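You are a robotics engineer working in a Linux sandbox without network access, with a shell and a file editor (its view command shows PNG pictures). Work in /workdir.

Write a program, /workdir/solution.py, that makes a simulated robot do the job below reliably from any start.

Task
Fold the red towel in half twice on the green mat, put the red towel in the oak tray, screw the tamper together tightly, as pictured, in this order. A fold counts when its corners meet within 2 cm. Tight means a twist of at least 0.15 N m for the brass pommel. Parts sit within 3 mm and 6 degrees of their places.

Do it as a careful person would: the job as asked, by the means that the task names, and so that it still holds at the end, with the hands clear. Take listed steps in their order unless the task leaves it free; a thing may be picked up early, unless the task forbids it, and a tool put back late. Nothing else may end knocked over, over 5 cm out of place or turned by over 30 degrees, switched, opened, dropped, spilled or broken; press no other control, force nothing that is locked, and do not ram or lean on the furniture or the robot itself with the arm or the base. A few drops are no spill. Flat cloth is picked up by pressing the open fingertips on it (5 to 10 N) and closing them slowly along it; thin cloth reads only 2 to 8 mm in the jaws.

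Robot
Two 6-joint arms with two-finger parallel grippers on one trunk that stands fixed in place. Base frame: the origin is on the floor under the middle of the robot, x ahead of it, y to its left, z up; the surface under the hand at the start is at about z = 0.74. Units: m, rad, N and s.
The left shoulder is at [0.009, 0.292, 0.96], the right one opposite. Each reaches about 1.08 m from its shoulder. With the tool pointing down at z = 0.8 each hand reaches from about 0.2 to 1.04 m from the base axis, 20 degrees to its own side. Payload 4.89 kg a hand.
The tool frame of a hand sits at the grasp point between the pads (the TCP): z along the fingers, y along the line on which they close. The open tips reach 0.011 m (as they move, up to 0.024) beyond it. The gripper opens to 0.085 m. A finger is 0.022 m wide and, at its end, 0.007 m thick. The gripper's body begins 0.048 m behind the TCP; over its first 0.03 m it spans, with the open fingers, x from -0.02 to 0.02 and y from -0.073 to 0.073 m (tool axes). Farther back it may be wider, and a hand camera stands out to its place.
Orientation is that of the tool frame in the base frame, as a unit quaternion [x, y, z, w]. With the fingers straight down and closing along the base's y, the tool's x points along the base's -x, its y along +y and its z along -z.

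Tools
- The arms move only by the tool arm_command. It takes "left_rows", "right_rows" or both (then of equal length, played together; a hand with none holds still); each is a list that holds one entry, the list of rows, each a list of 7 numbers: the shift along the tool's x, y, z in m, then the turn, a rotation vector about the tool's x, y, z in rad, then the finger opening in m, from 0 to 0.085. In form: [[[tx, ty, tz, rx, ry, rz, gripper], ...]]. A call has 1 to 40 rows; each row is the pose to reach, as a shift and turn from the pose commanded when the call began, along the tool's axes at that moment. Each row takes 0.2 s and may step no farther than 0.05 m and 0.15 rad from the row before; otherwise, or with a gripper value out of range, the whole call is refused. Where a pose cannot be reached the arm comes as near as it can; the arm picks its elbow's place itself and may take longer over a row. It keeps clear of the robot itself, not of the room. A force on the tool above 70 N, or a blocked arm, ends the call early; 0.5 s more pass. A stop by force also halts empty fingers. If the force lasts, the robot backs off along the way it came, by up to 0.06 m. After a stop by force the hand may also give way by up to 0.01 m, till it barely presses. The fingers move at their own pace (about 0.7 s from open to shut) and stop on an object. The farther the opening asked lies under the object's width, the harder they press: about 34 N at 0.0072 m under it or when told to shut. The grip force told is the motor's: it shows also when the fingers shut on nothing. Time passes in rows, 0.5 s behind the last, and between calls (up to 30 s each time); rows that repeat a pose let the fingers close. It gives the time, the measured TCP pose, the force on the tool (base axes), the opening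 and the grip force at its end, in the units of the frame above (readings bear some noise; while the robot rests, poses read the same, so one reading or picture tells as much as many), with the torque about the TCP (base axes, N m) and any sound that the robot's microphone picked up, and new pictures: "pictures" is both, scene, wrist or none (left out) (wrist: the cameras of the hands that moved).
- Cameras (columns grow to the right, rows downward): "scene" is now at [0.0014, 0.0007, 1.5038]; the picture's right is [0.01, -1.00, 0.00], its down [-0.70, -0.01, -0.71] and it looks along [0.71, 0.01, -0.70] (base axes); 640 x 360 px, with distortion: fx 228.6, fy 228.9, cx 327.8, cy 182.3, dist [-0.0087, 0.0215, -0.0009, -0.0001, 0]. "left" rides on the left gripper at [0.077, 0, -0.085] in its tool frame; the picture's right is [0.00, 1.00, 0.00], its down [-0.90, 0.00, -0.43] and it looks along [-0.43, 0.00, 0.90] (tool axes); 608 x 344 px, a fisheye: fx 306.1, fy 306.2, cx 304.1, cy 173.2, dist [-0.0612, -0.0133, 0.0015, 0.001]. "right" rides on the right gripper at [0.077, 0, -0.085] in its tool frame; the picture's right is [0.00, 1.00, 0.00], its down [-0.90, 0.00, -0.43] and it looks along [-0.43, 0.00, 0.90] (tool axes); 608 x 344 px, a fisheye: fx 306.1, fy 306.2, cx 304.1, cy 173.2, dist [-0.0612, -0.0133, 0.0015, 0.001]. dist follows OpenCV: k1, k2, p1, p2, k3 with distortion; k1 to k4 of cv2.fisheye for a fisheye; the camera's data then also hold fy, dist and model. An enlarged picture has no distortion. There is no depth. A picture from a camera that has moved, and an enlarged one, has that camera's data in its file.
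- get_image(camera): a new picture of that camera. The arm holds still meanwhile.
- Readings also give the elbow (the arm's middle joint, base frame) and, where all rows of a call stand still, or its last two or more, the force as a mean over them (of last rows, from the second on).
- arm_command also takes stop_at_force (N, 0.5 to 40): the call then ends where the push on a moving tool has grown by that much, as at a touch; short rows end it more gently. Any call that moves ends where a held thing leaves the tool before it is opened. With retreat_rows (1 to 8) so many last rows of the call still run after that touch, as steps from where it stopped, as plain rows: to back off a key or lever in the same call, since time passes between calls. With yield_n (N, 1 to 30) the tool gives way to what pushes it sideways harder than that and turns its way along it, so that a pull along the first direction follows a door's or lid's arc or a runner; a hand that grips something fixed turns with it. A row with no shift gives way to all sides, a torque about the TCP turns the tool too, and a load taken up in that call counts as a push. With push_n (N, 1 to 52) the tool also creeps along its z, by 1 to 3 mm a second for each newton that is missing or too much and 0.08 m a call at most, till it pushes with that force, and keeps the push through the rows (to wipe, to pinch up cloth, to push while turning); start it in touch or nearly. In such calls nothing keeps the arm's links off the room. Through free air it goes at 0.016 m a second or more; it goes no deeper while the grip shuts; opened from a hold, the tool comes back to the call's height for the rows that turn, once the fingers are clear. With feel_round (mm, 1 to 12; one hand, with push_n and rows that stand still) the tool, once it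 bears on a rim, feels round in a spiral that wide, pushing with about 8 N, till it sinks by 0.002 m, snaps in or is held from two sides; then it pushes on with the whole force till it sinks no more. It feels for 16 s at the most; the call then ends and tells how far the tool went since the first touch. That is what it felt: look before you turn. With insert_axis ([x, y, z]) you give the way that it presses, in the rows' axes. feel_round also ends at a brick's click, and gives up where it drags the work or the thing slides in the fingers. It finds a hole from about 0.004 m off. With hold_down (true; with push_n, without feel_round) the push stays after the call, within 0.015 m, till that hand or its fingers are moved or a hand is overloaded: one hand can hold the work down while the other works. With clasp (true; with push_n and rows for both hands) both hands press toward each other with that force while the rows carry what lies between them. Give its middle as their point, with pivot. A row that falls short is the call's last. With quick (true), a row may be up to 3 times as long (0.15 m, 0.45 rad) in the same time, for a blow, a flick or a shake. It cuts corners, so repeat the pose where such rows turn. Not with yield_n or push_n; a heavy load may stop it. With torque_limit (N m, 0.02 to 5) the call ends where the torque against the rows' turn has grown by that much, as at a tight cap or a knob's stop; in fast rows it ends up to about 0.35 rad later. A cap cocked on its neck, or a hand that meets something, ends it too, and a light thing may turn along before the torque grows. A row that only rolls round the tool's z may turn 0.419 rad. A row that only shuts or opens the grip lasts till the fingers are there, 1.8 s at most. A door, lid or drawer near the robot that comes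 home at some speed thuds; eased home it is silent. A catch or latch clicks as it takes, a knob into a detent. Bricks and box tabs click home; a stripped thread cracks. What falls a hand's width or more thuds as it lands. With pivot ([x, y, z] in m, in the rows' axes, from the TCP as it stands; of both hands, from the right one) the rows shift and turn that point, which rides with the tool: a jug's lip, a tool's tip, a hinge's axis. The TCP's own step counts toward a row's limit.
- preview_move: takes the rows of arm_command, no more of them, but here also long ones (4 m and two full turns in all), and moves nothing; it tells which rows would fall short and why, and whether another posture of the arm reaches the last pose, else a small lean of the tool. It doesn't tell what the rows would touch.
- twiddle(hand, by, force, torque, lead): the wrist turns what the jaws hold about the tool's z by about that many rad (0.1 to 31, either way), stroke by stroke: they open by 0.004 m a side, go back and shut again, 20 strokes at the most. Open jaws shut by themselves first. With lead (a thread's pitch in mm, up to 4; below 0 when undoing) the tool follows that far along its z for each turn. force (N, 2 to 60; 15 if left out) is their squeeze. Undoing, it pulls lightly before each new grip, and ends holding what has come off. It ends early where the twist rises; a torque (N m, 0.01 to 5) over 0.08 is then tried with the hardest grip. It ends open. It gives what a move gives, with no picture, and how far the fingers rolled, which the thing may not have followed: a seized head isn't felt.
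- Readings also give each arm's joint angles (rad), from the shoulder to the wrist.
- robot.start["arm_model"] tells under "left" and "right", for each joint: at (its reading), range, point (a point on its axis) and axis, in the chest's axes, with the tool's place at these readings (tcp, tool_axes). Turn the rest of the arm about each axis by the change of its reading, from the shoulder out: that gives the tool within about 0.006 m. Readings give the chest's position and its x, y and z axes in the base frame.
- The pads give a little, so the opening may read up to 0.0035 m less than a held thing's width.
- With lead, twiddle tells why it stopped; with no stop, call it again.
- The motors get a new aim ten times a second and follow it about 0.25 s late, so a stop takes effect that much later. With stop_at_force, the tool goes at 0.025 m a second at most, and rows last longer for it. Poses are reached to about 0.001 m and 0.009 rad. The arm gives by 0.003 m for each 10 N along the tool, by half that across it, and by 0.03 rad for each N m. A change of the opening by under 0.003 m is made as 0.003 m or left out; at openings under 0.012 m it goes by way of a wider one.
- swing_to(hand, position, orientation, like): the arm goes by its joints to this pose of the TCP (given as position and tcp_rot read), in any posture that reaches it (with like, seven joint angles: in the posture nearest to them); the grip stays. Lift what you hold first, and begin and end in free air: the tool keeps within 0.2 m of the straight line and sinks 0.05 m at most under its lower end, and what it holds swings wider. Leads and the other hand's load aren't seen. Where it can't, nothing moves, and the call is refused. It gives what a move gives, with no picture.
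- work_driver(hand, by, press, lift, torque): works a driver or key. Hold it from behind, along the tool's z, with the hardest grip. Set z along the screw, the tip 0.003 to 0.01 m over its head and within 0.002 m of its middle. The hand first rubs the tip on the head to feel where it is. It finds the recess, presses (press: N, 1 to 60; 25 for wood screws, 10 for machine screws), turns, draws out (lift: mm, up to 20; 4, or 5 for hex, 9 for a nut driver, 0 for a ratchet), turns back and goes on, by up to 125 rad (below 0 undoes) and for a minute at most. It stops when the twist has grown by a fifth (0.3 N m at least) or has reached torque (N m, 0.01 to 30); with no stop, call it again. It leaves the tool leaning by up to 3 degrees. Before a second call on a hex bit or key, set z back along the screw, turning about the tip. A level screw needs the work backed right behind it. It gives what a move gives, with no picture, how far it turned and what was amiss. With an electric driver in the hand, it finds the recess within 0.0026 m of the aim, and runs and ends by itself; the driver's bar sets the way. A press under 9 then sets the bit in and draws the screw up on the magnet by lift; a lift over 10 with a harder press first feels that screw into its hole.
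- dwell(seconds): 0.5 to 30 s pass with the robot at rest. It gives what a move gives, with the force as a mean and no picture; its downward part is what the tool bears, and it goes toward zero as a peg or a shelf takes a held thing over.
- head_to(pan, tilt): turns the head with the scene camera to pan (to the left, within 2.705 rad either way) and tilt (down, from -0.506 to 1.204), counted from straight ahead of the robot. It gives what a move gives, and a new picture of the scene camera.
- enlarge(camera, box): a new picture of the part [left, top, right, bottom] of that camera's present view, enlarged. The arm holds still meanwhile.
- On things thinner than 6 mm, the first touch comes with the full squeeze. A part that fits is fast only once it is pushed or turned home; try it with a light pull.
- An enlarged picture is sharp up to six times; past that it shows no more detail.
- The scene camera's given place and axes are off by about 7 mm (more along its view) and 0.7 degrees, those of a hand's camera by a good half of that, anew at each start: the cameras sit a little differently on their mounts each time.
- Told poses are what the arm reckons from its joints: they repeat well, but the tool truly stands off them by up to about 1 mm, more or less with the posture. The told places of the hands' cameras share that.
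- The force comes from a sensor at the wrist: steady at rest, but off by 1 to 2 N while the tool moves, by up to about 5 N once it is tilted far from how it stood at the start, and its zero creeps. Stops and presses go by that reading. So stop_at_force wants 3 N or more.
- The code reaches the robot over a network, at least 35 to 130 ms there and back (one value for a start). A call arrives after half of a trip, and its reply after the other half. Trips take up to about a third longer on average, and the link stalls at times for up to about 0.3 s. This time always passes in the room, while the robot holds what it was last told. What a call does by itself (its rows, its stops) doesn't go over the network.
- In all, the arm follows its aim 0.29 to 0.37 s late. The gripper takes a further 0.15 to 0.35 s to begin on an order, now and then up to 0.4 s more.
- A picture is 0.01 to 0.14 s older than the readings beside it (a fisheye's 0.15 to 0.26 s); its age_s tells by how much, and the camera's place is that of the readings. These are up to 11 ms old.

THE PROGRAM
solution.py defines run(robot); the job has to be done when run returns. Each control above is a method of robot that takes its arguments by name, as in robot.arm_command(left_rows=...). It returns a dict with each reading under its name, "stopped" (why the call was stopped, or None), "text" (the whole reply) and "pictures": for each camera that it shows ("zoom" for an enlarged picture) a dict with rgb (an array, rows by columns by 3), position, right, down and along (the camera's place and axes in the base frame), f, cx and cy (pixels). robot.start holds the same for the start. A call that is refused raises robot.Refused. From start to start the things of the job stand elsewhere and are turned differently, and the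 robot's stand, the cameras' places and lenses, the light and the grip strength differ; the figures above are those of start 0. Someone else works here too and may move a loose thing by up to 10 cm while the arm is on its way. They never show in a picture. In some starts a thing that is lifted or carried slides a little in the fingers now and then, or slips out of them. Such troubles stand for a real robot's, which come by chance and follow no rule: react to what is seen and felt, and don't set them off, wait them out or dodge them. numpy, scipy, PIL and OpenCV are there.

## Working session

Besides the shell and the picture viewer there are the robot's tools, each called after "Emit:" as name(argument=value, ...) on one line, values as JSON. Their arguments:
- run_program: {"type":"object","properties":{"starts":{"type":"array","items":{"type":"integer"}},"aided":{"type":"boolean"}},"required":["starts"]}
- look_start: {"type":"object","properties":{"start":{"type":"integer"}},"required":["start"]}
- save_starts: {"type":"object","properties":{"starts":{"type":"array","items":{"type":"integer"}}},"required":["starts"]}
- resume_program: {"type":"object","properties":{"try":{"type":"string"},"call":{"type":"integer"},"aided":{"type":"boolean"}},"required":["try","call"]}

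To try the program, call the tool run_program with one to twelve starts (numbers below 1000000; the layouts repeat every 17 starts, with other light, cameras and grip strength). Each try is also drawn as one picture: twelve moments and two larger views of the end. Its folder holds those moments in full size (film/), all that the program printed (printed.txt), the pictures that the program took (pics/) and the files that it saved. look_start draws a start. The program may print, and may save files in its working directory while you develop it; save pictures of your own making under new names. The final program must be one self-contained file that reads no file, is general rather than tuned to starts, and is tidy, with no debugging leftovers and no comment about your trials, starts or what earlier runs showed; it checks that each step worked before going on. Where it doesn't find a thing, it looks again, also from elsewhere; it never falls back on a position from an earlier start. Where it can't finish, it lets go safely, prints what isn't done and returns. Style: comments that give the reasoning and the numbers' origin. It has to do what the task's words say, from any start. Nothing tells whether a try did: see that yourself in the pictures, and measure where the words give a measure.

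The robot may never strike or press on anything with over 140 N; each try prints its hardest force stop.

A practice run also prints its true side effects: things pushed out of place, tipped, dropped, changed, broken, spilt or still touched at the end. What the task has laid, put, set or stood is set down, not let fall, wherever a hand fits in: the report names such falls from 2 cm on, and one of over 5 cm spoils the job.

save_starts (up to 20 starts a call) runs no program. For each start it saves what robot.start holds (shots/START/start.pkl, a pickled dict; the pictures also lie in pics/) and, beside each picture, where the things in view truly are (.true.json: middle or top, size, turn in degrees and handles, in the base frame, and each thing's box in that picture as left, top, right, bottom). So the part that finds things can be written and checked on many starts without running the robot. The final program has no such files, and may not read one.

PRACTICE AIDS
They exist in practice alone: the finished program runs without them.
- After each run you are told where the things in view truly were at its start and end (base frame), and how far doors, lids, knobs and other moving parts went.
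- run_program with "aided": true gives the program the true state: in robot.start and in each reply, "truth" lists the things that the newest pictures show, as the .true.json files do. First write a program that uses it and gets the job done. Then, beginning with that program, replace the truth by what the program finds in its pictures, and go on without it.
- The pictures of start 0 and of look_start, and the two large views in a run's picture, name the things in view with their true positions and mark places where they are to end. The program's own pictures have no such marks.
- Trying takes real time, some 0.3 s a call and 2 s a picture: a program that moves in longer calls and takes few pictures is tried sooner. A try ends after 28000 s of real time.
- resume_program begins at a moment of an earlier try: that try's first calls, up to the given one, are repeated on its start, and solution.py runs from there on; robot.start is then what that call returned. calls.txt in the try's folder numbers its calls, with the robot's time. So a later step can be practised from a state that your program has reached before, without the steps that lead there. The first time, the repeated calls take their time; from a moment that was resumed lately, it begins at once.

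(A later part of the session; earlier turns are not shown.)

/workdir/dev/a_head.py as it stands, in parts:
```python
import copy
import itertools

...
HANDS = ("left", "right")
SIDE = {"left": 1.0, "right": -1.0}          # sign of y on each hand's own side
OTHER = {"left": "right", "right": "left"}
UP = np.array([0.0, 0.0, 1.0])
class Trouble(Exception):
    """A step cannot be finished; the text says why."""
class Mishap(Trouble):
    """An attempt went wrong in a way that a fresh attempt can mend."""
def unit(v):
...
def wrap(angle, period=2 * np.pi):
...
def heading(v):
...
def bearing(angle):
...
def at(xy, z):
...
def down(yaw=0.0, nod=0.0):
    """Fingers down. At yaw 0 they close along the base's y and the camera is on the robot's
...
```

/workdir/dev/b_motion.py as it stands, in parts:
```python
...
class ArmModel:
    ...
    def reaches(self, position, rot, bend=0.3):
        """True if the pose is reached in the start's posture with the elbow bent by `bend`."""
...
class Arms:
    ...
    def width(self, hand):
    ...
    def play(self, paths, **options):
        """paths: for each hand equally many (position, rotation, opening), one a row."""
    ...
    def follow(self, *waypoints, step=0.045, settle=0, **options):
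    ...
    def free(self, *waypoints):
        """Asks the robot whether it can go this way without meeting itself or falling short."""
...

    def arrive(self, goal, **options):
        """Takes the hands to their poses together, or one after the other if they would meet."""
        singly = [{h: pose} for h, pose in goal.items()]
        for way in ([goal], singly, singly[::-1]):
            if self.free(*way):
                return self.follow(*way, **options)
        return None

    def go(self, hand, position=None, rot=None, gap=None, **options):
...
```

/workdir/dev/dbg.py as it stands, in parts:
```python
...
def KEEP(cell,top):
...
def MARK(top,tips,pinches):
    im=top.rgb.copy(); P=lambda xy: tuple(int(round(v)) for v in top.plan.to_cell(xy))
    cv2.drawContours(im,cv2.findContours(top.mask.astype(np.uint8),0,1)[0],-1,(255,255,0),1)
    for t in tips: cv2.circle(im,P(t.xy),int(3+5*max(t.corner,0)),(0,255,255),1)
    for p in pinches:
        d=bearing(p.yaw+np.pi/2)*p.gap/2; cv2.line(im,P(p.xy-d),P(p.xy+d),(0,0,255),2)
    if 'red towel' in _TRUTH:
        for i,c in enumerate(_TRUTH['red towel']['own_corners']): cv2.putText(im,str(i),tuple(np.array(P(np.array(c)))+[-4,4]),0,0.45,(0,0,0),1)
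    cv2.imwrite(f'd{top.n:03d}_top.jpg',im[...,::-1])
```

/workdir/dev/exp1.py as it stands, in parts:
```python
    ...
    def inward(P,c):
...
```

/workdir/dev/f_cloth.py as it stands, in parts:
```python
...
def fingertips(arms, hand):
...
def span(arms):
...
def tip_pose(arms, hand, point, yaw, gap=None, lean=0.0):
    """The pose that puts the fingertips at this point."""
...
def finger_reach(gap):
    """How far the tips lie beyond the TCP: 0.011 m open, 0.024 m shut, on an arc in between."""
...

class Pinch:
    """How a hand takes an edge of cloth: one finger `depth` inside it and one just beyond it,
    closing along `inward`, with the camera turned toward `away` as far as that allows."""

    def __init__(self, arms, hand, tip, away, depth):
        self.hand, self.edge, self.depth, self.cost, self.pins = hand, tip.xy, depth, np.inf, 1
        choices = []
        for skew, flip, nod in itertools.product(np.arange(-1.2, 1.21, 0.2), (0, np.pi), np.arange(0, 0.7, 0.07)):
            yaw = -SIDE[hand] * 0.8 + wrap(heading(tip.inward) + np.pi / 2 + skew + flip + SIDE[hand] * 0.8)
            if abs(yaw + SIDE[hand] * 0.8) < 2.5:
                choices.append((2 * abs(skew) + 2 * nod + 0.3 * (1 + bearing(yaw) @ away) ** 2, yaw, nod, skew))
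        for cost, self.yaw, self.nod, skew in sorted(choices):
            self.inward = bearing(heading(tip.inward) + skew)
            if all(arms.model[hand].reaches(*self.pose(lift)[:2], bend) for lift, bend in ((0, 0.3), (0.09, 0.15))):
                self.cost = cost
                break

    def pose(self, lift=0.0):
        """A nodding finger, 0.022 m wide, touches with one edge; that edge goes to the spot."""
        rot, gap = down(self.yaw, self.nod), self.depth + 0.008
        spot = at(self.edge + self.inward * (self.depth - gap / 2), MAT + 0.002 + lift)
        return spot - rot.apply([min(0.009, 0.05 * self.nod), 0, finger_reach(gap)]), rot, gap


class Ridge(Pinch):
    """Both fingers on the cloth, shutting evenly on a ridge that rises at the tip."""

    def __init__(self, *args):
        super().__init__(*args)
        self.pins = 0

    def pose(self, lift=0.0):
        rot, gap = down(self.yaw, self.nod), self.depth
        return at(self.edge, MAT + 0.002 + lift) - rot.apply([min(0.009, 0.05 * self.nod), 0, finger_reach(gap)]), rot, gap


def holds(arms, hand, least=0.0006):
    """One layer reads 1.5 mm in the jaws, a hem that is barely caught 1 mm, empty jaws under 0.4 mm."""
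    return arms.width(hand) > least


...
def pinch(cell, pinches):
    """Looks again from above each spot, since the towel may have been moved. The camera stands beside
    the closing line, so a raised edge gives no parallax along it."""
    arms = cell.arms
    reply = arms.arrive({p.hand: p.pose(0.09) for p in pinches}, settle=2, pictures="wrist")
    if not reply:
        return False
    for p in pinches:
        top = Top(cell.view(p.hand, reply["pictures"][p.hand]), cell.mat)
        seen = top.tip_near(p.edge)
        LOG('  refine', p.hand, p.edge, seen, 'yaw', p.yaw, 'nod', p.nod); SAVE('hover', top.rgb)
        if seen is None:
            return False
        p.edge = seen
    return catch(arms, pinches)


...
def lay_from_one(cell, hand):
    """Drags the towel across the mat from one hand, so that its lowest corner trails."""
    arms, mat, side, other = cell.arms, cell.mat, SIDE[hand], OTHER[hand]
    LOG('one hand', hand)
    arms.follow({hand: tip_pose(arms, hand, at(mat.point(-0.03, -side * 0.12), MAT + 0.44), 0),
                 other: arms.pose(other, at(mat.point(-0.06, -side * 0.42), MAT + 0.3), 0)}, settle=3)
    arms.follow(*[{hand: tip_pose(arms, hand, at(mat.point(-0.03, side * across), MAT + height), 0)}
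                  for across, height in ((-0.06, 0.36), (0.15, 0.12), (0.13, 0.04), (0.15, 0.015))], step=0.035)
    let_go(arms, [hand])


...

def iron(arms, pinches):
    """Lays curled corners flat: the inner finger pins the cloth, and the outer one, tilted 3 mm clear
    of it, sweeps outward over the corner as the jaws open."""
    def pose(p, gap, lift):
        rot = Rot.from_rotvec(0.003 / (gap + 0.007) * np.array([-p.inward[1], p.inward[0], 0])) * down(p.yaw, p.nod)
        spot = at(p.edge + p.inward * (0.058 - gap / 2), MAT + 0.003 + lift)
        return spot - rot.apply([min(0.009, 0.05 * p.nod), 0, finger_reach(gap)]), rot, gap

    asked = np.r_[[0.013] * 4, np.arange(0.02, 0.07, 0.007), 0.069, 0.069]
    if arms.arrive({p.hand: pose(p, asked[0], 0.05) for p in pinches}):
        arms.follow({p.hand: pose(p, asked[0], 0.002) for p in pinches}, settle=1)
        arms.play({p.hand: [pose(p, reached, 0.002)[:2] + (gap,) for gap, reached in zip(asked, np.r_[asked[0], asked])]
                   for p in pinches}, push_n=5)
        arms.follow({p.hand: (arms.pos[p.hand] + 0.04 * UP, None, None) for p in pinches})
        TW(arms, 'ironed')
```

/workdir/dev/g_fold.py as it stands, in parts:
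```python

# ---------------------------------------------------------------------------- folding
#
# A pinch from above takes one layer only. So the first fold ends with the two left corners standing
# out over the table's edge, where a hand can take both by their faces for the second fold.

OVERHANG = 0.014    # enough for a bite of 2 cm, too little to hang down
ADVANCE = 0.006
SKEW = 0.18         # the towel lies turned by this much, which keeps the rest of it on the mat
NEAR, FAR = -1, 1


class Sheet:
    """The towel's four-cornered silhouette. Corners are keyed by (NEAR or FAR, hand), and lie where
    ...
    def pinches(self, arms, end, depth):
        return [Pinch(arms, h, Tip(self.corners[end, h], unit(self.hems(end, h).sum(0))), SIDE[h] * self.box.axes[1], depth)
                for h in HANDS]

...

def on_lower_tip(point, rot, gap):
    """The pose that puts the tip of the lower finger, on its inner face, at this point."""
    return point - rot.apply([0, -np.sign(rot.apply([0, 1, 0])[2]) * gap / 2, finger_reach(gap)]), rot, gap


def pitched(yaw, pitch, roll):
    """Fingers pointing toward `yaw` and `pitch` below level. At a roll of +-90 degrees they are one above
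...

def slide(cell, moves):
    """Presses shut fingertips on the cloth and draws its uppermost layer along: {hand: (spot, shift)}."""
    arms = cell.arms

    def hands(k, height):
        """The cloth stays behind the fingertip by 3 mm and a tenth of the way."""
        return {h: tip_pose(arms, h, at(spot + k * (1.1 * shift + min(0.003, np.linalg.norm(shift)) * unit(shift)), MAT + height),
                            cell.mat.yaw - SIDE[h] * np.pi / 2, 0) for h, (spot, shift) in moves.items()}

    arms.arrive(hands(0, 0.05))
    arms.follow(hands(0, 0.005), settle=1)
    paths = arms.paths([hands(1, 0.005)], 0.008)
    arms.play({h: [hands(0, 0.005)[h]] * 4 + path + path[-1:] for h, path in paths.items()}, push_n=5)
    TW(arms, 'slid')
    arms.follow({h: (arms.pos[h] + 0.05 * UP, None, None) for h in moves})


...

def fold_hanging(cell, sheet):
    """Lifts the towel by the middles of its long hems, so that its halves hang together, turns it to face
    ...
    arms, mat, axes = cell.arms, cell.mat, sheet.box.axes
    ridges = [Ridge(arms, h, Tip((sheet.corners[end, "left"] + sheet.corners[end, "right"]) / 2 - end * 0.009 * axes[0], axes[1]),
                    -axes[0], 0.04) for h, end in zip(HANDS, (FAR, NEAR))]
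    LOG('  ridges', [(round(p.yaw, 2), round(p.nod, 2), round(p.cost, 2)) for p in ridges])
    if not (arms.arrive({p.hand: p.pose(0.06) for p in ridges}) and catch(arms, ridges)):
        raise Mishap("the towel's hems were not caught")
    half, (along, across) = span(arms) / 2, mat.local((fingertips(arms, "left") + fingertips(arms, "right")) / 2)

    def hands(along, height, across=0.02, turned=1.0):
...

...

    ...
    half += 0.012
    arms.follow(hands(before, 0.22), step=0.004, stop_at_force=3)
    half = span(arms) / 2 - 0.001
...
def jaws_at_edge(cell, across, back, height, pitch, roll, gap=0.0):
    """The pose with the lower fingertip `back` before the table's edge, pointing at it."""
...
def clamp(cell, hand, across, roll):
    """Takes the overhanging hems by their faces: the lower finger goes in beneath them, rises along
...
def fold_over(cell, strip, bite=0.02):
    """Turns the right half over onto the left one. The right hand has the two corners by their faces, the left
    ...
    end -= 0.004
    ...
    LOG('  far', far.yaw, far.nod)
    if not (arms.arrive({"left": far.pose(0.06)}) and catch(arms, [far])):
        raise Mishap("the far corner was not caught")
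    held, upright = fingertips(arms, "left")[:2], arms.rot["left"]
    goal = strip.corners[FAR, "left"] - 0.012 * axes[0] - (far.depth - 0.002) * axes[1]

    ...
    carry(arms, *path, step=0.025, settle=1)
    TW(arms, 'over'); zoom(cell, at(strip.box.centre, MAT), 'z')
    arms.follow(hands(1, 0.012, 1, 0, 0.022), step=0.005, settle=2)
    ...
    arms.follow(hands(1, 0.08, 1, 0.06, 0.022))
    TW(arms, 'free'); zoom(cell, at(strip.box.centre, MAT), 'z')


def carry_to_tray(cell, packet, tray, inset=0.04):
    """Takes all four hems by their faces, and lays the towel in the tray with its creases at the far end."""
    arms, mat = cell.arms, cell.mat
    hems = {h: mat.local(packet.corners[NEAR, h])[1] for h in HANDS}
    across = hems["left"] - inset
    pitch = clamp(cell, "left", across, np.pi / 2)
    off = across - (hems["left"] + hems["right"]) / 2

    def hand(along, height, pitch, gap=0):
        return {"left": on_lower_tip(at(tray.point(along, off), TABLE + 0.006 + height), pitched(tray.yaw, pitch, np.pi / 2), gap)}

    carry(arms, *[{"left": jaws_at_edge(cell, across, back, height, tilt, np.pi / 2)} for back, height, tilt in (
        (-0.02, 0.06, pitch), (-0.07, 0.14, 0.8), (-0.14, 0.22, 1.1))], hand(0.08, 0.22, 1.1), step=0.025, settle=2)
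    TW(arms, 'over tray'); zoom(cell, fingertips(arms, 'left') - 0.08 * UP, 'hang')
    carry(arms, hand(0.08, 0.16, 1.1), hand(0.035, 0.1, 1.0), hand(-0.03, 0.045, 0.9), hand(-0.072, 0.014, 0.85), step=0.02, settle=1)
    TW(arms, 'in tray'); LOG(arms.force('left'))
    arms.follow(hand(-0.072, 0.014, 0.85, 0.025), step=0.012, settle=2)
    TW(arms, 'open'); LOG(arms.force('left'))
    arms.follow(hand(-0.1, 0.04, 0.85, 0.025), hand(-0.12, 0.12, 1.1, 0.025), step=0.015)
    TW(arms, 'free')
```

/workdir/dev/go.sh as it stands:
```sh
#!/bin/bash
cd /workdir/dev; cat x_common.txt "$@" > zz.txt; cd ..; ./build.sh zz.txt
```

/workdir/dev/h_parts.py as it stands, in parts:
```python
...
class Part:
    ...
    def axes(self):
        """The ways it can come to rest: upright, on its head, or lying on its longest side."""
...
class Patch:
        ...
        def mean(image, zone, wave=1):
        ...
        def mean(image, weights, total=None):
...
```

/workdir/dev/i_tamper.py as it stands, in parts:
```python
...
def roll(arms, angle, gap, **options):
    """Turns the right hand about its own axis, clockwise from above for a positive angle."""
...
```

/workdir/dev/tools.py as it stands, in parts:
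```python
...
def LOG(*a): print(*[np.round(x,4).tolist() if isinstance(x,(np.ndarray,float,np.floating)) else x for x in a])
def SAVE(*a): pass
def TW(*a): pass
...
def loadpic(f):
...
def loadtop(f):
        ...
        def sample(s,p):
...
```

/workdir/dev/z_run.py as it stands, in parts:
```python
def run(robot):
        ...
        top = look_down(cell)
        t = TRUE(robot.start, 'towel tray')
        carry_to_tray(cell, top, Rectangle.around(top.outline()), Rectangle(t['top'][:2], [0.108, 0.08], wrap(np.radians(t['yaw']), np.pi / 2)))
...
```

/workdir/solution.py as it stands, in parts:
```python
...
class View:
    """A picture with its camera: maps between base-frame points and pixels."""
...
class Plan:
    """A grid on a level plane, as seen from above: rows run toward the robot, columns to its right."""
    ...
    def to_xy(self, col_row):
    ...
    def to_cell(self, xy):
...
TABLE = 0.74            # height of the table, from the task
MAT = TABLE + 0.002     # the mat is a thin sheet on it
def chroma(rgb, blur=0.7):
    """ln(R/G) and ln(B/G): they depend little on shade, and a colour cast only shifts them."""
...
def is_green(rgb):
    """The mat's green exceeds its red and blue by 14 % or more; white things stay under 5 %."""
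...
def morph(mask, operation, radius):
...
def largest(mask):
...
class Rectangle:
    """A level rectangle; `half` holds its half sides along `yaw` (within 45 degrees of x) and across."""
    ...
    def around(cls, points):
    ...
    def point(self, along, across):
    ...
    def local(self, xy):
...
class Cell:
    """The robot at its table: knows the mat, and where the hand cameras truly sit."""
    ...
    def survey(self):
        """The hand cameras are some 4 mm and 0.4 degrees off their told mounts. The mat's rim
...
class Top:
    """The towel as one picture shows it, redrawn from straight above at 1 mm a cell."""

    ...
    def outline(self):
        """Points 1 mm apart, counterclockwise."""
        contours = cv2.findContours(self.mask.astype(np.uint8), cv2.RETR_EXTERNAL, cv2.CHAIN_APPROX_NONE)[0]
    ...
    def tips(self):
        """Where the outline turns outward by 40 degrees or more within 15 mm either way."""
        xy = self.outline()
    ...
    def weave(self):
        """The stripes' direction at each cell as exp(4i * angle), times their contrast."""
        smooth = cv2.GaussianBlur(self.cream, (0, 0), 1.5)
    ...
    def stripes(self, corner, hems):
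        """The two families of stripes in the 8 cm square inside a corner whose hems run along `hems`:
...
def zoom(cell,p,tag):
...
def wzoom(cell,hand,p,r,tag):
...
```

```bash
cd /workdir/dev; cp f_cloth.py old/f_cloth_v1.py; cp e_look.py old/e_look_v1.py; cp g_fold.py old/g_fold_v6.py; mv h_parts.py p_parts.py; mv i_tamper.py q_tamper.py; rm g_fold.py
python3 - <<'EOF'
s=open('b_motion.py').read()
a=s.index('    def arrive('); b=s.index('    def go(')
s=s[:a]+'''    def way(self, goal):
        """How the hands get to their poses: together, or one after the other if they would meet."""
        singly = [{h: pose} for h, pose in goal.items()]
        return next((way for way in ([goal], singly, singly[::-1]) if self.free(*way)), None)

    def arrive(self, goal, **options):
        """If the hands are in each other's way, they first draw back to their own sides."""
        way = self.way(goal)
        if not way:
            self.follow({h: (at(self.pos[h], max(self.pos[h][2], 0.92)), None, None) for h in HANDS})
            self.follow({h: self.pose(h, [0.65, SIDE[h] * 0.33, 1.0], -SIDE[h] * 0.8) for h in HANDS})
            way = self.way(goal)
        if not way:
            raise Mishap("the hands could not get there")
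        return self.follow(*way, **options)

'''+s[b:]
open('b_motion.py','w').write(s)
EOF
cat > e_look.py <<'EOF'


# ---------------------------------------------------------------------------- seeing the towel

LONG, SHORT = 0.357, 0.247      # the towel's sides, measured on the mat
NEAR, FAR = -1, 1


def mat_tint(rgb):
    green = is_green(rgb)
    return [np.median(c[green]) if green.any() else -0.2 for c in chroma(rgb)]


def tints(rgb, reference=None):
    """Chroma less the mat's own. The towel's red then reads (1.1, 0.05), its cream stripes and the
    white table about (0.3, 0.15), the oak (0.57, -0.26)."""
    return np.array(chroma(rgb)) - np.reshape(mat_tint(rgb if reference is None else reference), (2, 1, 1))


class Tip:
    """A place on the towel's outline; `corner` (0 to 1) is how much it looks like one of its own corners."""

    def __init__(self, xy, inward, corner=0.0):
        self.xy, self.inward, self.corner = xy, inward, corner


class Top:
    """The towel as one picture shows it, redrawn from straight above at 1 mm a cell."""

    def __init__(self, view, mat, across=0.0):
        self.mat, self.plan = mat, Plan(mat.point(0, across), mat.half + [0.08, 0.14], MAT + 0.002)
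        self.rgb = view.sample(self.plan.points)
        red, blue = tints(self.rgb)
        self.cream = np.clip(1 - (red - 0.3) / 0.7, 0, 1)
        on_mat, cloth = mat.depth(self.plan.xy) > 0.003, red > 0.2
        body = largest(morph(morph((red > 0.7) & (blue > -0.15), cv2.MORPH_OPEN, 1), cv2.MORPH_CLOSE, 9))   # bridges the stripes
        hems = cloth & on_mat & morph(body, cv2.MORPH_DILATE, 12)                                       # stripes along the outline
        self.mask = ndimage.binary_fill_holes(largest(morph(hems | (body & (cloth | ~on_mat)), cv2.MORPH_OPEN, 2)))
        self.share = self.mask.sum() * self.plan.res ** 2 / (LONG * SHORT)      # of the open towel's area
        self.shows_towel = self.share > 0.04

    def cells(self, image, xy):
        col_row = self.plan.to_cell(xy)
        return ndimage.map_coordinates(image.astype(np.float32), [col_row[..., 1], col_row[..., 0]], order=1)

    @functools.cached_property
    def outline(self):
        """Points 1 mm apart, counterclockwise."""
        if not self.shows_towel:
            raise Mishap("the towel is not where it was")
        contours = cv2.findContours(self.mask.astype(np.uint8), cv2.RETR_EXTERNAL, cv2.CHAIN_APPROX_NONE)[0]
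        xy = ndimage.gaussian_filter1d(self.plan.to_xy(contours[0][:, 0]), 1.5, axis=0, mode="wrap")
        arc = np.r_[0, np.cumsum(np.linalg.norm(np.diff(xy, axis=0), axis=1))]
        return np.stack([np.interp(np.arange(0, arc[-1], 0.001), arc, c) for c in xy.T], -1)

    @functools.cached_property
    def weave(self):
        """The stripes' direction at each cell as exp(4i * angle), times their contrast."""
        smooth = cv2.GaussianBlur(self.cream, (0, 0), 1.5)
        slope = -cv2.Sobel(smooth, cv2.CV_32F, 0, 1) - 1j * cv2.Sobel(smooth, cv2.CV_32F, 1, 0)
        return slope ** 4 / (np.abs(slope) ** 2 + 1e-9) * morph(self.mask, cv2.MORPH_ERODE, 4)

    def along_weave(self, xy, way):
        """How well the stripes at these points run along and across `way`: about 0.6 on smooth cloth if they do."""
        weave = self.cells(self.weave.real, xy) + 1j * self.cells(self.weave.imag, xy)
        return (weave * np.exp(-4j * heading(way))).real.sum() / (np.abs(weave).sum() + 1e-6)

    def hem_between(self, p, q):
        """0 to 1: whether a band of cloth lies beside the line pq with its stripes along that line."""
        along = unit(q - p)
        line = p + np.arange(0, np.linalg.norm(q - p), 0.002)[:, None, None] * along
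        bands = [line + side * np.arange(0.006, 0.045, 0.002)[:, None] * [-along[1], along[0]] for side in (-1, 1)]
        return np.clip(max(self.along_weave(band, along) * self.cells(self.mask, band).mean() for band in bands) / 0.5, 0, 1)

    def tips(self):
        """Where the outline turns outward by 40 degrees or more within 15 mm either way."""
        xy = self.outline
        ahead, behind = np.roll(xy, -15, 0) - xy, np.roll(xy, 15, 0) - xy
        turn = wrap(np.arctan2(*ahead.T[::-1]) - np.arctan2(*-behind.T[::-1]))
        peaks = np.flatnonzero((turn == ndimage.maximum_filter1d(turn, 31, mode="wrap")) & (turn > 0.7))
        return [self.tip(np.roll(xy, -k, 0)) for k in peaks]

    def tip(self, outline):
        """The tip at the outline's first point. A corner has two hems at a right angle, both along the stripes."""
        hems = np.array([unit(outline[k * 30] - outline[k * 5]) for k in (1, -1)])
        patch = outline[0] + np.stack(np.meshgrid(*[np.arange(0, 0.04, 0.002)] * 2), -1) @ hems
        fit = np.mean([self.along_weave(patch, hem) for hem in hems]) - 0.5 * abs(hems[0] @ hems[1])
        return Tip(outline[0], unit(outline[20] + outline[-20] - 2 * outline[0]), np.clip(fit / 0.4 + 0.3, 0, 1))

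    def edge_near(self, xy):
        """The tip within 25 mm of this place, else the outline within 12 mm, else None."""
        for points, reach in (([tip.xy for tip in self.tips()], 0.025), (self.outline, 0.012)):
            nearest = min(points, key=lambda point: np.linalg.norm(point - xy), default=np.inf)
            if np.linalg.norm(nearest - xy) < reach:
                return nearest
        return None


class Sheet:
    """A four-cornered silhouette. Corners are keyed by (NEAR or FAR, hand), and lie where straight lines
    through the outline, 3 to 10 cm from the corner, meet; `blunt` is how far the cloth stays short of them."""

    def __init__(self, top):
        self.top, self.box, self.corners, self.blunt = top, Rectangle.around(top.outline), {}, {}
        on_mat = top.mat.depth(top.outline) > 0.006     # on the white table a cream hem does not show
        for key in itertools.product((NEAR, FAR), HANDS):
            signs = np.array([key[0], SIDE[key[1]]])
            inside, lines = self.box.half - self.box.local(top.outline) * signs, []
            for axis in (0, 1):
                near = (np.abs(inside[:, 1 - axis] - 0.065) < 0.035) & (inside[:, axis] < 0.04)
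                hem = inside[near & on_mat if (near & on_mat).sum() > 30 else near]
                lines.append(np.polyfit(hem[:, 1 - axis], hem[:, axis], 1) if len(hem) > 20 else np.zeros(2))
            slopes = np.clip([line[0] for line in lines], -0.5, 0.5)
            meet = np.linalg.solve([[1, -slopes[0]], [-slopes[1], 1]], [line[1] for line in lines])
            self.corners[key] = self.box.point(*((self.box.half - meet) * signs))
            self.blunt[key] = np.linalg.norm(top.outline - self.corners[key], axis=1).min()
        self.depths = np.array([np.linalg.norm(self.corners[FAR, h] - self.corners[NEAR, h]) for h in HANDS])
        self.widths = np.array([np.linalg.norm(self.corners[end, "left"] - self.corners[end, "right"]) for end in (NEAR, FAR)])
        LOG('  sheet', round(top.share, 3), 'box', (self.box.half * 2000).astype(int), round(self.box.yaw, 2), 'd', (self.depths * 1000).astype(int), 'w', (self.widths * 1000).astype(int), *[x for k in self.corners for x in ((self.corners[k] * 1000).astype(int), int(self.blunt[k] * 1000))])

    def measures(self, depth, width, within):
        return max(*np.abs(self.depths - depth), *np.abs(self.widths - width)) < within

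    def tip(self, end, hand):
        return Tip(self.corners[end, hand], -unit(np.array([end, SIDE[hand]]) @ self.box.axes), 1.0)


def look_down(cell, along=-0.06, across=0.0):
    """From 0.33 m a hand's camera sees a mat's area short of the fingertips; the other hand stands aside."""
    arms, mat = cell.arms, cell.mat
    hand = "left" if across >= 0 else "right"
    other = OTHER[hand]
    arms.arrive({hand: arms.pose(hand, at(mat.point(along, across + SIDE[hand] * 0.02), MAT + 0.33), 0, 0.085),
                 other: arms.pose(other, at(mat.point(-0.06, SIDE[other] * 0.3), MAT + 0.22), 0, 0.04)}, settle=1)
    top = Top(cell.view(hand), mat, across)
    KEEP(cell, top)
    return top


# ---------------------------------------------------------------------------- seeing the tray

TRAY = np.array([0.114, 0.086])     # half its outer sides, measured in pictures; its walls are 6 mm thick
TRAY_FLOOR, TRAY_RIM = TABLE + 0.006, TABLE + 0.028


def fit_tray(view, near, reach):
    """The tray's rim within `reach` of that place, or None: oak along its inside and none along its outside.
    That holds with the towel or a finger before part of it, and not for the wooden floor."""
    plan = Plan(near, reach + np.array([0.15, 0.15]), TRAY_RIM, 0.002)
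    red, blue = tints(view.sample(plan.points), view.rgb)
    oak = ((red > 0.38) & (blue < -0.08)).astype(np.float32)
    offsets, fits = Plan(np.zeros(2), np.array([0.16, 0.16]), 0, plan.res).xy, []
    for yaw in np.arange(-0.6, 0.6, 0.015):
        depth = Rectangle((0, 0), TRAY, yaw).depth(offsets)
        bands = np.clip(depth / plan.res, -1, 1) * (np.abs(depth) < 0.01)
        score = cv2.filter2D(oak, -1, (bands / bands.clip(0).sum()).astype(np.float32), borderType=cv2.BORDER_CONSTANT)
        score[np.abs(plan.xy - near).max(-1) > reach] = 0
        fits.append((score.max(), yaw, plan.xy.reshape(-1, 2)[score.argmax()]))
    score, yaw, centre = max(fits, key=lambda fit: fit[0])
    LOG('  tray', score, centre, np.degrees(yaw), 'true', _TRUTH.get('towel tray', {}).get('top'), _TRUTH.get('towel tray', {}).get('yaw')); SAVE('tray', view.rgb)
    return Rectangle(centre, TRAY, yaw) if score > 0.5 else None


def find_tray(cell):
    """Looks over the table to the left of the mat, and last straight down on what it has found."""
    arms, places = cell.arms, [cell.mat.point(*place) for place in ((0, 0.33), (0.1, 0.42), (-0.05, 0.45), (0, 0.15))]
    for place in places:
        for _ in range(2):
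            arms.arrive({"left": arms.pose("left", at(place - [0.03, 0], MAT + 0.27), 0, 0.085)}, settle=1)
            tray = fit_tray(cell.view("left"), place, 0.14)
            if tray is None:
                break
            if np.linalg.norm(tray.centre - place) < 0.06:
                return tray
            place = tray.centre
    raise Trouble("the oak tray is not to be seen")
EOF
sed -i 's/^import itertools/import functools\nimport itertools/' a_head.py
python3 - <<'EOF'
s=open('f_cloth.py').read()
a=s.index('class Pinch'); b=s.index('def iron(')
new='''class Pinch:
    """How a hand takes an edge of cloth: one finger `depth` inside it and one just beyond it,
    closing along `inward`, with the camera turned toward `away` as far as that allows."""

    pins = 1    # the inner finger stays put while the jaws shut

    def __init__(self, cell, hand, tip, away, depth=0.034):
        self.hand, self.edge, self.depth, self.floor, self.cost = hand, tip.xy, depth, MAT, np.inf
        choices = []
        for skew, flip, nod in itertools.product(np.arange(-1.2, 1.21, 0.2), (0, np.pi), np.arange(0, 0.7, 0.07)):
            yaw = -SIDE[hand] * 0.8 + wrap(heading(tip.inward) + np.pi / 2 + skew + flip + SIDE[hand] * 0.8)
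            clear_of_cards = cell.mat.local(tip.xy - 0.12 * bearing(yaw))[0] < cell.mat.half[0] + 0.025
            if abs(yaw + SIDE[hand] * 0.8) < 2.5 and clear_of_cards:
                choices.append((2 * abs(skew) + 2 * nod + 0.3 * (1 + bearing(yaw) @ away) ** 2, yaw, nod, skew))
        for cost, self.yaw, self.nod, skew in sorted(choices):
            self.inward = bearing(heading(tip.inward) + skew)
            if all(cell.arms.model[hand].reaches(*self.pose(lift)[:2], bend) for lift, bend in ((0, 0.3), (0.09, 0.15))):
                self.cost = cost
                break

    def over(self, xy, lift, gap, rot):
        """A nodding finger, 0.022 m wide, touches with one edge; that edge goes to the spot."""
        return at(xy, self.floor + 0.002 + lift) - rot.apply([min(0.009, 0.05 * self.nod), 0, finger_reach(gap)]), rot, gap

    def pose(self, lift=0.0):
        gap = self.depth + 0.008
        return self.over(self.edge + self.inward * (self.depth - gap / 2), lift, gap, down(self.yaw, self.nod))


class Ridge(Pinch):
    """Both fingers on the cloth, shutting evenly on a ridge that rises at the tip."""

    pins = 0

    def pose(self, lift=0.0):
        return self.over(self.edge, lift, self.depth, down(self.yaw, self.nod))


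def holds(arms, hand, least=0.0006):
    """One layer reads 1.5 mm in the jaws, a hem that is barely caught 1 mm, empty jaws under 0.4 mm."""
    return arms.gap[hand] == 0 and arms.width(hand) > least


def gather(arms, pinches):
    """Presses the open tips on with 7 N and shuts them slowly. The hand moves along as they shut, so
    that the inner finger pins the cloth and the outer one gathers the edge against it."""
    arms.follow({p.hand: p.pose(0.002) for p in pinches}, settle=1)
    paths = {}
    for p in pinches:
        gap = arms.gap[p.hand]
        steps = np.linspace(gap, 0.014, 5)[1:]
        asked = np.r_[[gap] * 4, steps, 0, 0, 0]
        reached = np.r_[[gap] * 5, steps, 0.007, 0.003]     # the fingers lag by a row
        paths[p.hand] = [(arms.pos[p.hand] + at(p.pins * p.inward * (gap - r) / 2, 0), arms.rot[p.hand], g)
                         for g, r in zip(asked, reached)]
    arms.play(paths, push_n=7)
    arms.follow({p.hand: (arms.pos[p.hand] + 0.015 * UP, None, 0) for p in pinches}, settle=1)
    TW(arms, 'pinched')


def catch(arms, pinches):
    """Tells whether all these hands got hold. A miss, or a hem barely caught, is tried again a little deeper."""
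    empty = list(pinches)
    for _ in range(4):
        gather(arms, empty)
        empty = [p for p in empty if not holds(arms, p.hand, 0.00135)]
        if not empty:
            break
        for p in empty:
            p.depth += 0.004
        arms.follow({p.hand: p.pose(0.025) for p in empty}, settle=2)
    return not empty


def hover(cell, pinches):
    """Brings the hands over their spots and looks again from there, since the towel may have been moved."""
    if not all(np.isfinite(p.cost) for p in pinches):
        raise Mishap("the towel lies out of reach")
    reply = cell.arms.arrive({p.hand: p.pose(0.09) for p in pinches}, settle=2, pictures="wrist")
    return [Top(cell.view(p.hand, reply["pictures"].get(p.hand)), cell.mat) for p in pinches]


def carry(arms, *waypoints, **options):
    """Moves hands that hold cloth, and checks that they still do."""
    reply = arms.follow(*waypoints, **options)
    if not all(holds(arms, h) for h in waypoints[0]):
        TW(arms, 'SLIP')
        raise Mishap("the towel slipped out of the fingers")
    if reply["stopped"] and "stop_at_force" not in options:
        TW(arms, 'STOPPED')
        raise Mishap("a hand was stopped while it carried the towel")
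    return reply


def let_go(arms, hands):
    arms.follow({h: (None, None, 0.025) for h in hands}, settle=1)
    arms.follow({h: (arms.pos[h] + 0.07 * UP, None, None) for h in hands})


'''
iron='''def iron(arms, pinches):
    """Lays curled corners flat: the inner finger pins the cloth, and the outer one, tilted 3 mm clear
    of it, sweeps outward over the corner as the jaws open."""
    def pose(p, gap, lift):
        tilt = Rot.from_rotvec(0.003 / (gap + 0.007) * np.array([-p.inward[1], p.inward[0], 0]))
        return p.over(p.edge + p.inward * (0.058 - gap / 2), 0.001 + lift, gap, tilt * down(p.yaw, p.nod))

    asked = np.r_[[0.013] * 4, np.arange(0.02, 0.07, 0.007), 0.069, 0.069]
    arms.arrive({p.hand: pose(p, asked[0], 0.05) for p in pinches})
    arms.follow({p.hand: pose(p, asked[0], 0.002) for p in pinches}, settle=1)
    arms.play({p.hand: [pose(p, reached, 0.002)[:2] + (gap,) for gap, reached in zip(asked, np.r_[asked[0], asked])]
               for p in pinches}, push_n=5)
    arms.follow({p.hand: (arms.pos[p.hand] + 0.04 * UP, None, None) for p in pinches})
    TW(arms, 'ironed')
'''
open('f_cloth.py','w').write(s[:a]+new+iron)
EOF
cat > g_spread.py <<'EOF'


# ---------------------------------------------------------------------------- spreading the towel
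#
# Cloth that hangs from two points and is drawn onto the table lands with its own corners trailing.
# From such a corner a hem leads to the next hold, and a towel held by a long hem lands flat.

def hanging_length(cell, hands):
    """How far the towel hangs below the fingertips, by the head's picture. It is dark from that side,
    so it is told from the oak and the floor by red and blue together."""
    tips = [fingertips(cell.arms, h) for h in hands]
    reach, drop = 0.06 + np.linalg.norm(tips[0] - tips[-1]) / 2, np.arange(0, 0.43, 0.003)
    points = np.mean(tips, 0) + np.arange(-reach, reach, 0.003)[:, None] * at(cell.mat.axes[1], 0) - drop[:, None, None] * UP
    view = View(cell.robot.get_image(camera="scene")["pictures"]["scene"])
    red, blue = tints(view.sample(points), view.rgb)
    cloth = largest(morph(morph((red > 0.55) & (red + 2 * blue > 0.35), cv2.MORPH_CLOSE, 4), cv2.MORPH_OPEN, 1))
    SAVE('sheet', np.hstack([view.sample(points), view.sample(points) * cloth[..., None]]))
    return drop[cloth.any(1)].max() if cloth.sum() > 300 else 0.3


def lay_from_two(cell, pinches):
    """Lifts the towel by two points, draws it taut, and drags it over the table's front edge onto the mat."""
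    arms, mat = cell.arms, cell.mat
    left, right = (fingertips(arms, h)[:2] for h in HANDS)
    middle, half, angle = (left + right) / 2, span(arms) / 2, wrap(heading(left - right) - mat.yaw - np.pi / 2)

    def hands(along, height, half, turned=1.0):
        """In the end side by side, with the cameras outward."""
        centre, way = middle + turned * (mat.point(along, 0.012) - middle), bearing(mat.yaw + np.pi / 2 + (1 - turned) * angle)
        return {p.hand: tip_pose(arms, p.hand, at(centre + SIDE[p.hand] * half * way, MAT + height),
                                 p.yaw + turned * (mat.yaw - SIDE[p.hand] * np.pi / 2 - p.yaw)) for p in pinches}

    carry(arms, *[hands(-0.06, height, half, turned) for turned, height in ((0.1, 0.12), (0.4, 0.24), (0.7, 0.32), (1, 0.36))], settle=1)
    TW(arms, 'lifted')
    carry(arms, hands(-0.06, 0.36, 0.215), step=0.005, stop_at_force=3)
    half, length = min(span(arms) / 2 - 0.002, mat.half[1] - 0.025), hanging_length(cell, HANDS)
    TW(arms, 'taut'); LOG('  span', span(arms), 'length', length)
    before, end = cell.front - 0.04, np.clip(length + 0.005 - mat.half[0], 0.08, 0.115)
    path = [(before, min(length + 0.05, 0.36)), (before, 0.14), (cell.front + 0.05, 0.05)]
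    if length > 0.27:       # longer than the mat is deep: the held end is piled up
        path += [(end, 0.05 + 1.5 * (length - 0.26)), (end - 0.04, 0.03)]
    else:
        path += [(end - 0.06, 0.02)]
    carry(arms, *[hands(along, height, half) for along, height in path], hands(end, 0.01, half), step=0.04)
    TW(arms, 'laid')
    let_go(arms, HANDS)


def lay_from_one(cell, hand):
    """Lays the towel across the mat from one hand, so that its lowest corner trails."""
    arms, mat, side, other = cell.arms, cell.mat, SIDE[hand], OTHER[hand]

    def over(across, height):
        return {hand: tip_pose(arms, hand, at(mat.point(-0.02, side * across), MAT + height), -side * 0.8)}

    LOG('  one hand', hand)
    arms.go(other, gap=0.04, settle=1)
    arms.follow({h: (at(arms.pos[h], max(arms.pos[h][2], MAT + 0.25)), None, None) for h in HANDS})
    arms.arrive({other: arms.pose(other, at(mat.point(-0.06, -side * 0.44), MAT + 0.3), side * 0.8)})
    carry(arms, over(-0.03, 0.4), over(-0.13, 0.44), step=0.035, settle=3)
    length = hanging_length(cell, [hand])
    TW(arms, 'hangs'); LOG('  length', length)
    end = min(length - 0.13, 0.17)
    carry(arms, over(-0.13, min(length + 0.02, 0.44)), over(end, max(length - 0.3, 0) + 0.04), over(end, 0.015), step=0.035)
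    let_go(arms, [hand])


def choose_pair(cell, top, tips, random):
    """Two tips for the two hands: corners if possible, far apart, and best at the ends of a hem.
    A little chance keeps a choice that leads nowhere from being repeated."""
    def merit(pair):
        a, b = pair
        apart = np.linalg.norm(a.xy - b.xy)
        hem = top.hem_between(a.xy, b.xy) ** 2 * np.clip((apart - 0.25) / 0.06, 0, 1)
        return a.corner + b.corner + 3 * min(apart / LONG, 1) + 2.5 * hem + random.uniform(0, 0.3)

    pairs = [(a, b) for a, b in itertools.combinations(tips, 2) if np.linalg.norm(a.xy - b.xy) > 0.16]
    for a, b in sorted(pairs, key=merit, reverse=True)[:6]:
        choices = []
        for pair in ((a, b), (b, a)):
            way = unit(pair[0].xy - pair[1].xy)
            if way[1] > -0.3:
                pinches = [Pinch(cell, h, tip, SIDE[h] * way) for h, tip in zip(HANDS, pair)]
                choices.append((sum(p.cost for p in pinches) - way[1], pinches))
        cost, pinches = min(choices, key=lambda choice: choice[0])
        if np.isfinite(cost) and cell.arms.way({p.hand: p.pose(0.09) for p in pinches}):
            LOG('  pair', a.xy, b.xy, a.corner, b.corner, 'hem', top.hem_between(a.xy, b.xy), 'cost', cost, [float(round(p.yaw, 2)) for p in pinches])
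            return pinches
    return None


def fetch(cell):
    """Takes the towel where it lies widest, on the mat or beside it, and lays it across the mat."""
    arms, mat = cell.arms, cell.mat
    for across in (0, 0.25, -0.2):
        top = look_down(cell, across=across)
        room = ndimage.distance_transform_edt(top.mask).clip(0, 30) * (mat.local(top.plan.xy)[..., 0] > cell.front + 0.012)
        if top.shows_towel and not top.mask[:, [0, -1]].any():
            break
    else:
        raise Trouble("the red towel is not to be seen on the table")
    if mat.local(top.outline)[:, 1].max() > mat.half[1]:
        room *= np.abs(find_tray(cell).depth(top.plan.xy) - 0.003) > 0.028      # no finger on the tray's rim
    spot = top.plan.xy.reshape(-1, 2)[(room + 20 * mat.depth(top.plan.xy)).argmax()]
    hand = "left" if mat.local(spot)[1] > -0.05 else "right"
    ridge = Ridge(cell, hand, Tip(spot, mat.axes[1]), -mat.axes[0], 0.036)
    arms.arrive({OTHER[hand]: arms.pose(OTHER[hand], at(mat.point(-0.06, -SIDE[hand] * 0.36), MAT + 0.3))})
    arms.arrive({hand: ridge.pose(0.07)})
    arms.go(hand, *ridge.pose(), step=0.005, stop_at_force=6)
    ridge.floor += arms.pos[hand][2] - ridge.pose()[0][2]
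    if not catch(arms, [ridge]):
        raise Mishap("the towel was not caught")
    lay_from_one(cell, hand)
    return -SIDE[hand] * mat.axes[1]


def open_out(cell, top, trailing, random):
    """One round of spreading. `trailing` is the side on which the last round left a corner; returns the next."""
    arms, mat = cell.arms, cell.mat
    tips = [tip for tip in top.tips() if mat.depth(tip.xy) > -0.012] if top.shows_towel else []
    if trailing is not None and tips:
        max(tips, key=lambda tip: tip.xy @ trailing).corner += 0.7
    pinches = choose_pair(cell, top, tips, random)
    MARK(top, tips, pinches or [])
    if not pinches:
        return fetch(cell)
    for p, seen in zip(pinches, hover(cell, pinches)):
        LOG('  refine', p.hand, p.edge, seen.edge_near(p.edge), 'yaw', p.yaw, 'nod', p.nod)
        p.edge = seen.edge_near(p.edge)
        if p.edge is None:
            raise Mishap("the towel is not where it was")
    if not catch(arms, pinches):
        raise Mishap("the towel was not caught")
    lay_from_two(cell, pinches)
    return -mat.axes[0]


def lies_open(sheet):
    """Flat but for curled corners, and lengthwise on the mat."""
    mat = sheet.top.mat
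    return (sheet.top.share > 0.95 and sheet.measures(SHORT, LONG, 0.02) and max(sheet.blunt.values()) < 0.028
            and abs(sheet.box.yaw - mat.yaw) < 0.3 and mat.depth(list(sheet.corners.values())).min() > -0.012)


def smooth_corners(cell, sheet):
    """A corner that has been pinched stays curled, which would spoil the fold. None if one stays turned over."""
    for allowed in (0.003, 0.004, None):
        if not lies_open(sheet):
            return None
        if max(sheet.blunt.values()) < (allowed or 0.007):
            return sheet
        for end in (NEAR, FAR) if allowed else ():
            pinches = [Pinch(cell, h, sheet.tip(end, h), SIDE[h] * sheet.box.axes[1]) for h in HANDS if sheet.blunt[end, h] > allowed]
            if pinches and all(np.isfinite(p.cost) for p in pinches):
                iron(cell.arms, pinches)
        sheet = Sheet(look_down(cell))
    return None


def spread(cell, random):
    trailing = None
    for _ in range(8):
        top = look_down(cell)
        if top.shows_towel and lies_open(sheet := Sheet(top)):
            sheet = smooth_corners(cell, sheet)
            if sheet:
                return sheet
            top = look_down(cell)
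        trailing = open_out(cell, top, trailing, random)
    raise Mishap("the towel does not lie open yet")
EOF
python3 - <<'EOF'
s=open('old/g_fold_v6.py').read()
def part(a,b): return s[s.index(a):s.index(b)] if b else s[s.index(a):]
head='''

# ---------------------------------------------------------------------------- folding
#
# A pinch from above takes one layer only. So the first fold ends with the short hems standing out
# over the table's edge, where a hand can take all layers by their faces.

OVERHANG = 0.014    # enough for a bite of 2 cm, too little to hang down
ADVANCE = 0.006     # how far the lower fingertip goes in over the table


'''
t=head+part('def on_lower_tip','def slide(')+part('def fold_hanging',None)
t=t.replace('Ridge(arms,','Ridge(cell,').replace('Pinch(arms,','Pinch(cell,')
t=t.replace('''    if not (arms.arrive({p.hand: p.pose(0.06) for p in ridges}) and catch(arms, ridges)):
''','''    arms.arrive({p.hand: p.pose(0.06) for p in ridges})
    if not catch(arms, ridges):
''').replace('''    if not (arms.arrive({"left": far.pose(0.06)}) and catch(arms, [far])):
''','''    arms.arrive({"left": far.pose(0.06)})
    if not catch(arms, [far]):
''').replace("; zoom(cell, at(strip.box.centre, MAT), 'z')","")
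t=t.replace("    arms.follow(hands(before, 0.22), step=0.004, stop_at_force=3)","    carry(arms, hands(before, 0.22), step=0.004, stop_at_force=3)")
t=t.replace("""    TW(arms, 'free')


def carry_to_tray""","""    TW(arms, 'free')
    iron(arms, [Pinch(cell, "left", Tip(strip.corners[FAR, "left"] - 0.015 * axes[0], -axes[1]), -axes[0])])


def carry_to_tray""")
t=t[:t.index('def carry_to_tray')]+'''def carry_to_tray(cell, packet, tray, inset=0.04):
    """Takes all four hems by their faces, draws the folded towel wholly onto the mat, and from there lays
    it in the tray. Hanging from its hems it keeps its folds; it lands with its first crease at the far end."""
    arms, mat = cell.arms, cell.mat
    across = mat.local(packet.corners[NEAR, "left"])[1] - inset
    off = across - mat.local(packet.box.centre)[1]
    low = clamp(cell, "left", across, np.pi / 2)
    if not holds(arms, "left", 0.0038):
        raise Mishap("not all four layers were caught")

    def hand(place, along, height, pitch, gap=0):
        floor = TRAY_FLOOR if place is tray else MAT
        return {"left": on_lower_tip(at(place.point(along, off), floor + height), pitched(place.yaw, pitch, np.pi / 2), gap)}

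    def lay(place):
        """The pitch keeps the lower knuckle off the table and the tray's rim."""
        carry(arms, *[hand(place, *pose) for pose in ((0.08, 0.16, 1.1), (0.035, 0.1, 1.0), (-0.03, 0.045, 0.9), (-0.072, 0.014, 0.85))],
              step=0.02, settle=1)
        TW(arms, 'laid')
        arms.follow(hand(place, -0.072, 0.014, 0.85, 0.025), step=0.012, settle=2)
        TW(arms, 'open')

    spot = Rectangle(mat.point(-0.03, across - off), TRAY, mat.yaw)
    carry(arms, *[{"left": jaws_at_edge(cell, across, back, height, pitch, np.pi / 2)} for back, height, pitch in (
        (-0.02, 0.06, low), (-0.07, 0.14, 0.8))], hand(spot, 0.02, 0.22, 1.1), hand(spot, 0.08, 0.21, 1.1), step=0.025, settle=1)
    lay(spot)
    arms.follow(hand(spot, -0.072, 0.014, 0.85), step=0.007, settle=4)
    TW(arms, 'shut')
    reply = carry(arms, hand(spot, -0.04, 0.12, 1.0), hand(spot, 0.03, 0.23, 1.1), hand(tray, 0.08, 0.23, 1.1), step=0.025, settle=2, pictures="wrist")
    TW(arms, 'over tray')
    seen = fit_tray(cell.view("left", reply["pictures"]["left"]), tray.centre, 0.12)
    if seen and np.linalg.norm(seen.centre - tray.centre) > 0.012:      # somebody has moved it
        tray = seen
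        carry(arms, hand(tray, 0.08, 0.23, 1.1), step=0.025, settle=2)
    lay(tray)
    arms.follow(hand(tray, -0.1, 0.04, 0.85, 0.025), hand(tray, -0.12, 0.12, 1.1, 0.025), step=0.015)
    TW(arms, 'free')


def put_down(cell):
    """After a mishap: a hand that still holds the towel lays it on the mat, and the hands rise clear."""
    arms = cell.arms
    holding = [h for h in HANDS if holds(arms, h)]
    if holding:
        with contextlib.suppress(Mishap):
            return lay_from_one(cell, holding[0])
    let_go(arms, HANDS)


def fold_towel(cell, done):
    """Each stage is measured before the next; whatever went wrong, the towel is spread anew."""
    random = np.random.default_rng(0)
    for _ in range(int(os.environ.get('ATTEMPTS', 4))):
        try:
            fold_hanging(cell, spread(cell, random))
            strip = Sheet(look_down(cell, -0.1))
            if not strip.measures(LONG / 2, SHORT, 0.015):
                raise Mishap("the first fold is askew")
            fold_over(cell, strip)
            packet = Sheet(look_down(cell, -0.1)); wzoom(cell, 'left', at(packet.box.centre, MAT), 75, 'w')
            if not packet.measures(LONG / 2, SHORT / 2, 0.02):
                raise Mishap("the second fold is askew")
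            carry_to_tray(cell, packet, find_tray(cell))
            tray = find_tray(cell); wzoom(cell, 'left', at(tray.centre, MAT), 100, 'w'); TW(cell.arms, 'END')
            return
        except Mishap as mishap:
            print(f"{mishap}; trying again")
            LOG('MISHAP', mishap)
            put_down(cell)
    raise Trouble("too many attempts went wrong")
'''
open('h_fold.py','w').write(t)
EOF
sed -i 's/^import copy/import contextlib\nimport copy/' a_head.py
sed -i 's/cv2.line(im,P(p.xy-d),P(p.xy+d),(0,0,255),2)/cv2.line(im,P(p.edge),P(p.edge+p.inward*p.depth),(0,0,255),2)/; s/d=bearing(p.yaw+np.pi\/2)\*p.gap\/2; //' dbg.py
cat > exp14.txt <<'EOF'
def run(robot):
    cell=Cell(robot); TW(cell.arms,'start'); cell.survey()
    try: fold_towel(cell,[]); LOG('DONE')
    except Trouble as t: LOG('TROUBLE',t)
EOF
./go.sh exp14.txt; cd ..; python3 -m pyflakes solution.py 2>/dev/null | head; python3 - <<'EOF'
exec(open('/workdir/dev/tools.py').read())
import time
for f in sorted(glob.glob('runs/007_start[03]/k*.png'))[:12]+['runs/057_start3/k001.png']:
    t0=time.time(); t=loadtop(f); T=t.tips(); print(f,round(t.share,2),[round(float(x.corner),2) for x in T],lies_open(Sheet(t)),round(time.time()-t0,2))
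v=View(loadpic('runs/057_start3/pics/'+sorted(x for x in os.listdir('runs/057_start3/pics') if x.endswith('left.png'))[-1]))
_TRUTH={}
t0=time.time(); fit_tray(v,np.array([0.75,0.25]),0.14); print(time.time()-t0)
EOF
```

```text
  sheet 0.241 box [130, 262] 0.04 d [45, 74] w [238, 237] [713, 69] 14 [726, -169] 6 [759, 64] 7 [801, -168] 11
runs/007_start0/k001.png 0.24 [0.0, 0.95, 0.11, 0.0, 0.05, 0.0] False 0.1
  sheet 0.242 box [194, 151] 0.19 d [134, 184] w [144, 105] [646, 164] 9 [663, 20] 0 [781, 152] 7 [842, 66] 28
runs/007_start0/k002.png 0.24 [0.0, 0.0, 0.0, 0.31, 0.0, 0.0] False 0.09
  sheet 0.259 box [137, 235] -0.11 d [113, 21] w [236, 217] [754, 141] 0 [795, -91] 6 [866, 123] 18 [816, -88] 17
runs/007_start0/k003.png 0.26 [0.0, 0.51, 0.59, 0.0, 0.1, 0.62, 0.0, 0.0] False 0.08
  sheet 0.613 box [214, 423] -0.0 d [218, 217] w [423, 468] [651, 181] 132 [650, -242] 101 [868, 210] 34 [867, -257] 18
runs/007_start0/k006.png 0.61 [0.2, 0.76, 1.0, 1.0, 0.0] False 0.07
  sheet 0.995 box [249, 365] 0.01 d [250, 241] w [359, 365] [674, 127] 3 [680, -231] 7 [925, 137] 6 [921, -227] 10
runs/007_start0/k009.png 1.0 [1.0, 1.0, 1.0, 0.45] True 0.07
  sheet 0.625 box [227, 368] -0.05 d [198, 210] w [370, 319] [681, 129] 5 [681, -241] 13 [870, 67] 0 [891, -250] 103
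runs/007_start0/k010.png 0.63 [1.0, 1.0, 0.0, 1.0] False 0.07
  sheet 0.381 box [224, 187] -0.03 d [204, 169] w [185, 103] [682, 125] 4 [675, -59] 4 [879, 70] 2 [841, -25] 5
runs/007_start0/k011.png 0.38 [1.0, 1.0, 1.0, 0.0] False 0.07
  sheet 0.286 box [147, 232] 0.2 d [140, 67] w [228, 207] [714, 2] 14 [780, -216] 17 [848, 47] 8 [784, -149] 31
runs/007_start3/k001.png 0.29 [1.0, 0.0, 0.28, 0.26] False 0.07
  sheet 0.546 box [248, 338] 0.5 d [271, 253] w [290, 324] [578, 13] 10 [723, -237] 46 [822, 133] 20 [964, -158] 140
runs/007_start3/k004.png 0.55 [0.35, 0.0, 1.0, 0.06, 1.0] False 0.07
  sheet 0.993 box [254, 360] 0.05 d [250, 242] w [357, 354] [618, 80] 0 [636, -276] 2 [868, 92] 4 [878, -262] 10
runs/007_start3/k007.png 0.99 [1.0, 1.0, 1.0, 0.0] True 0.08
  sheet 0.466 box [115, 367] 0.09 d [114, 108] w [360, 360] [605, 76] 3 [640, -282] 1 [719, 87] 0 [747, -271] 4
runs/007_start3/k008.png 0.47 [1.0, 1.0, 1.0, 1.0] False 0.07
  sheet 0.248 box [131, 207] 0.06 d [98, 108] w [206, 164] [616, 108] 1 [625, -97] 4 [710, 80] 5 [732, -82] 3
runs/007_start3/k009.png 0.25 [0.45, 0.0, 0.0, 1.0, 1.0] False 0.07
  sheet 1.0 box [254, 362] 0.04 d [247, 245] w [356, 356] [620, 79] 0 [636, -275] 2 [866, 93] 0 [882, -263] 11
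runs/057_start3/k001.png 1.0 [1.0, 1.0, 1.0, 0.0, 0.0] True 0.07
  tray 0.9211000204086304 [0.72, 0.242] -0.8594 true None None
0.8272895812988281
```

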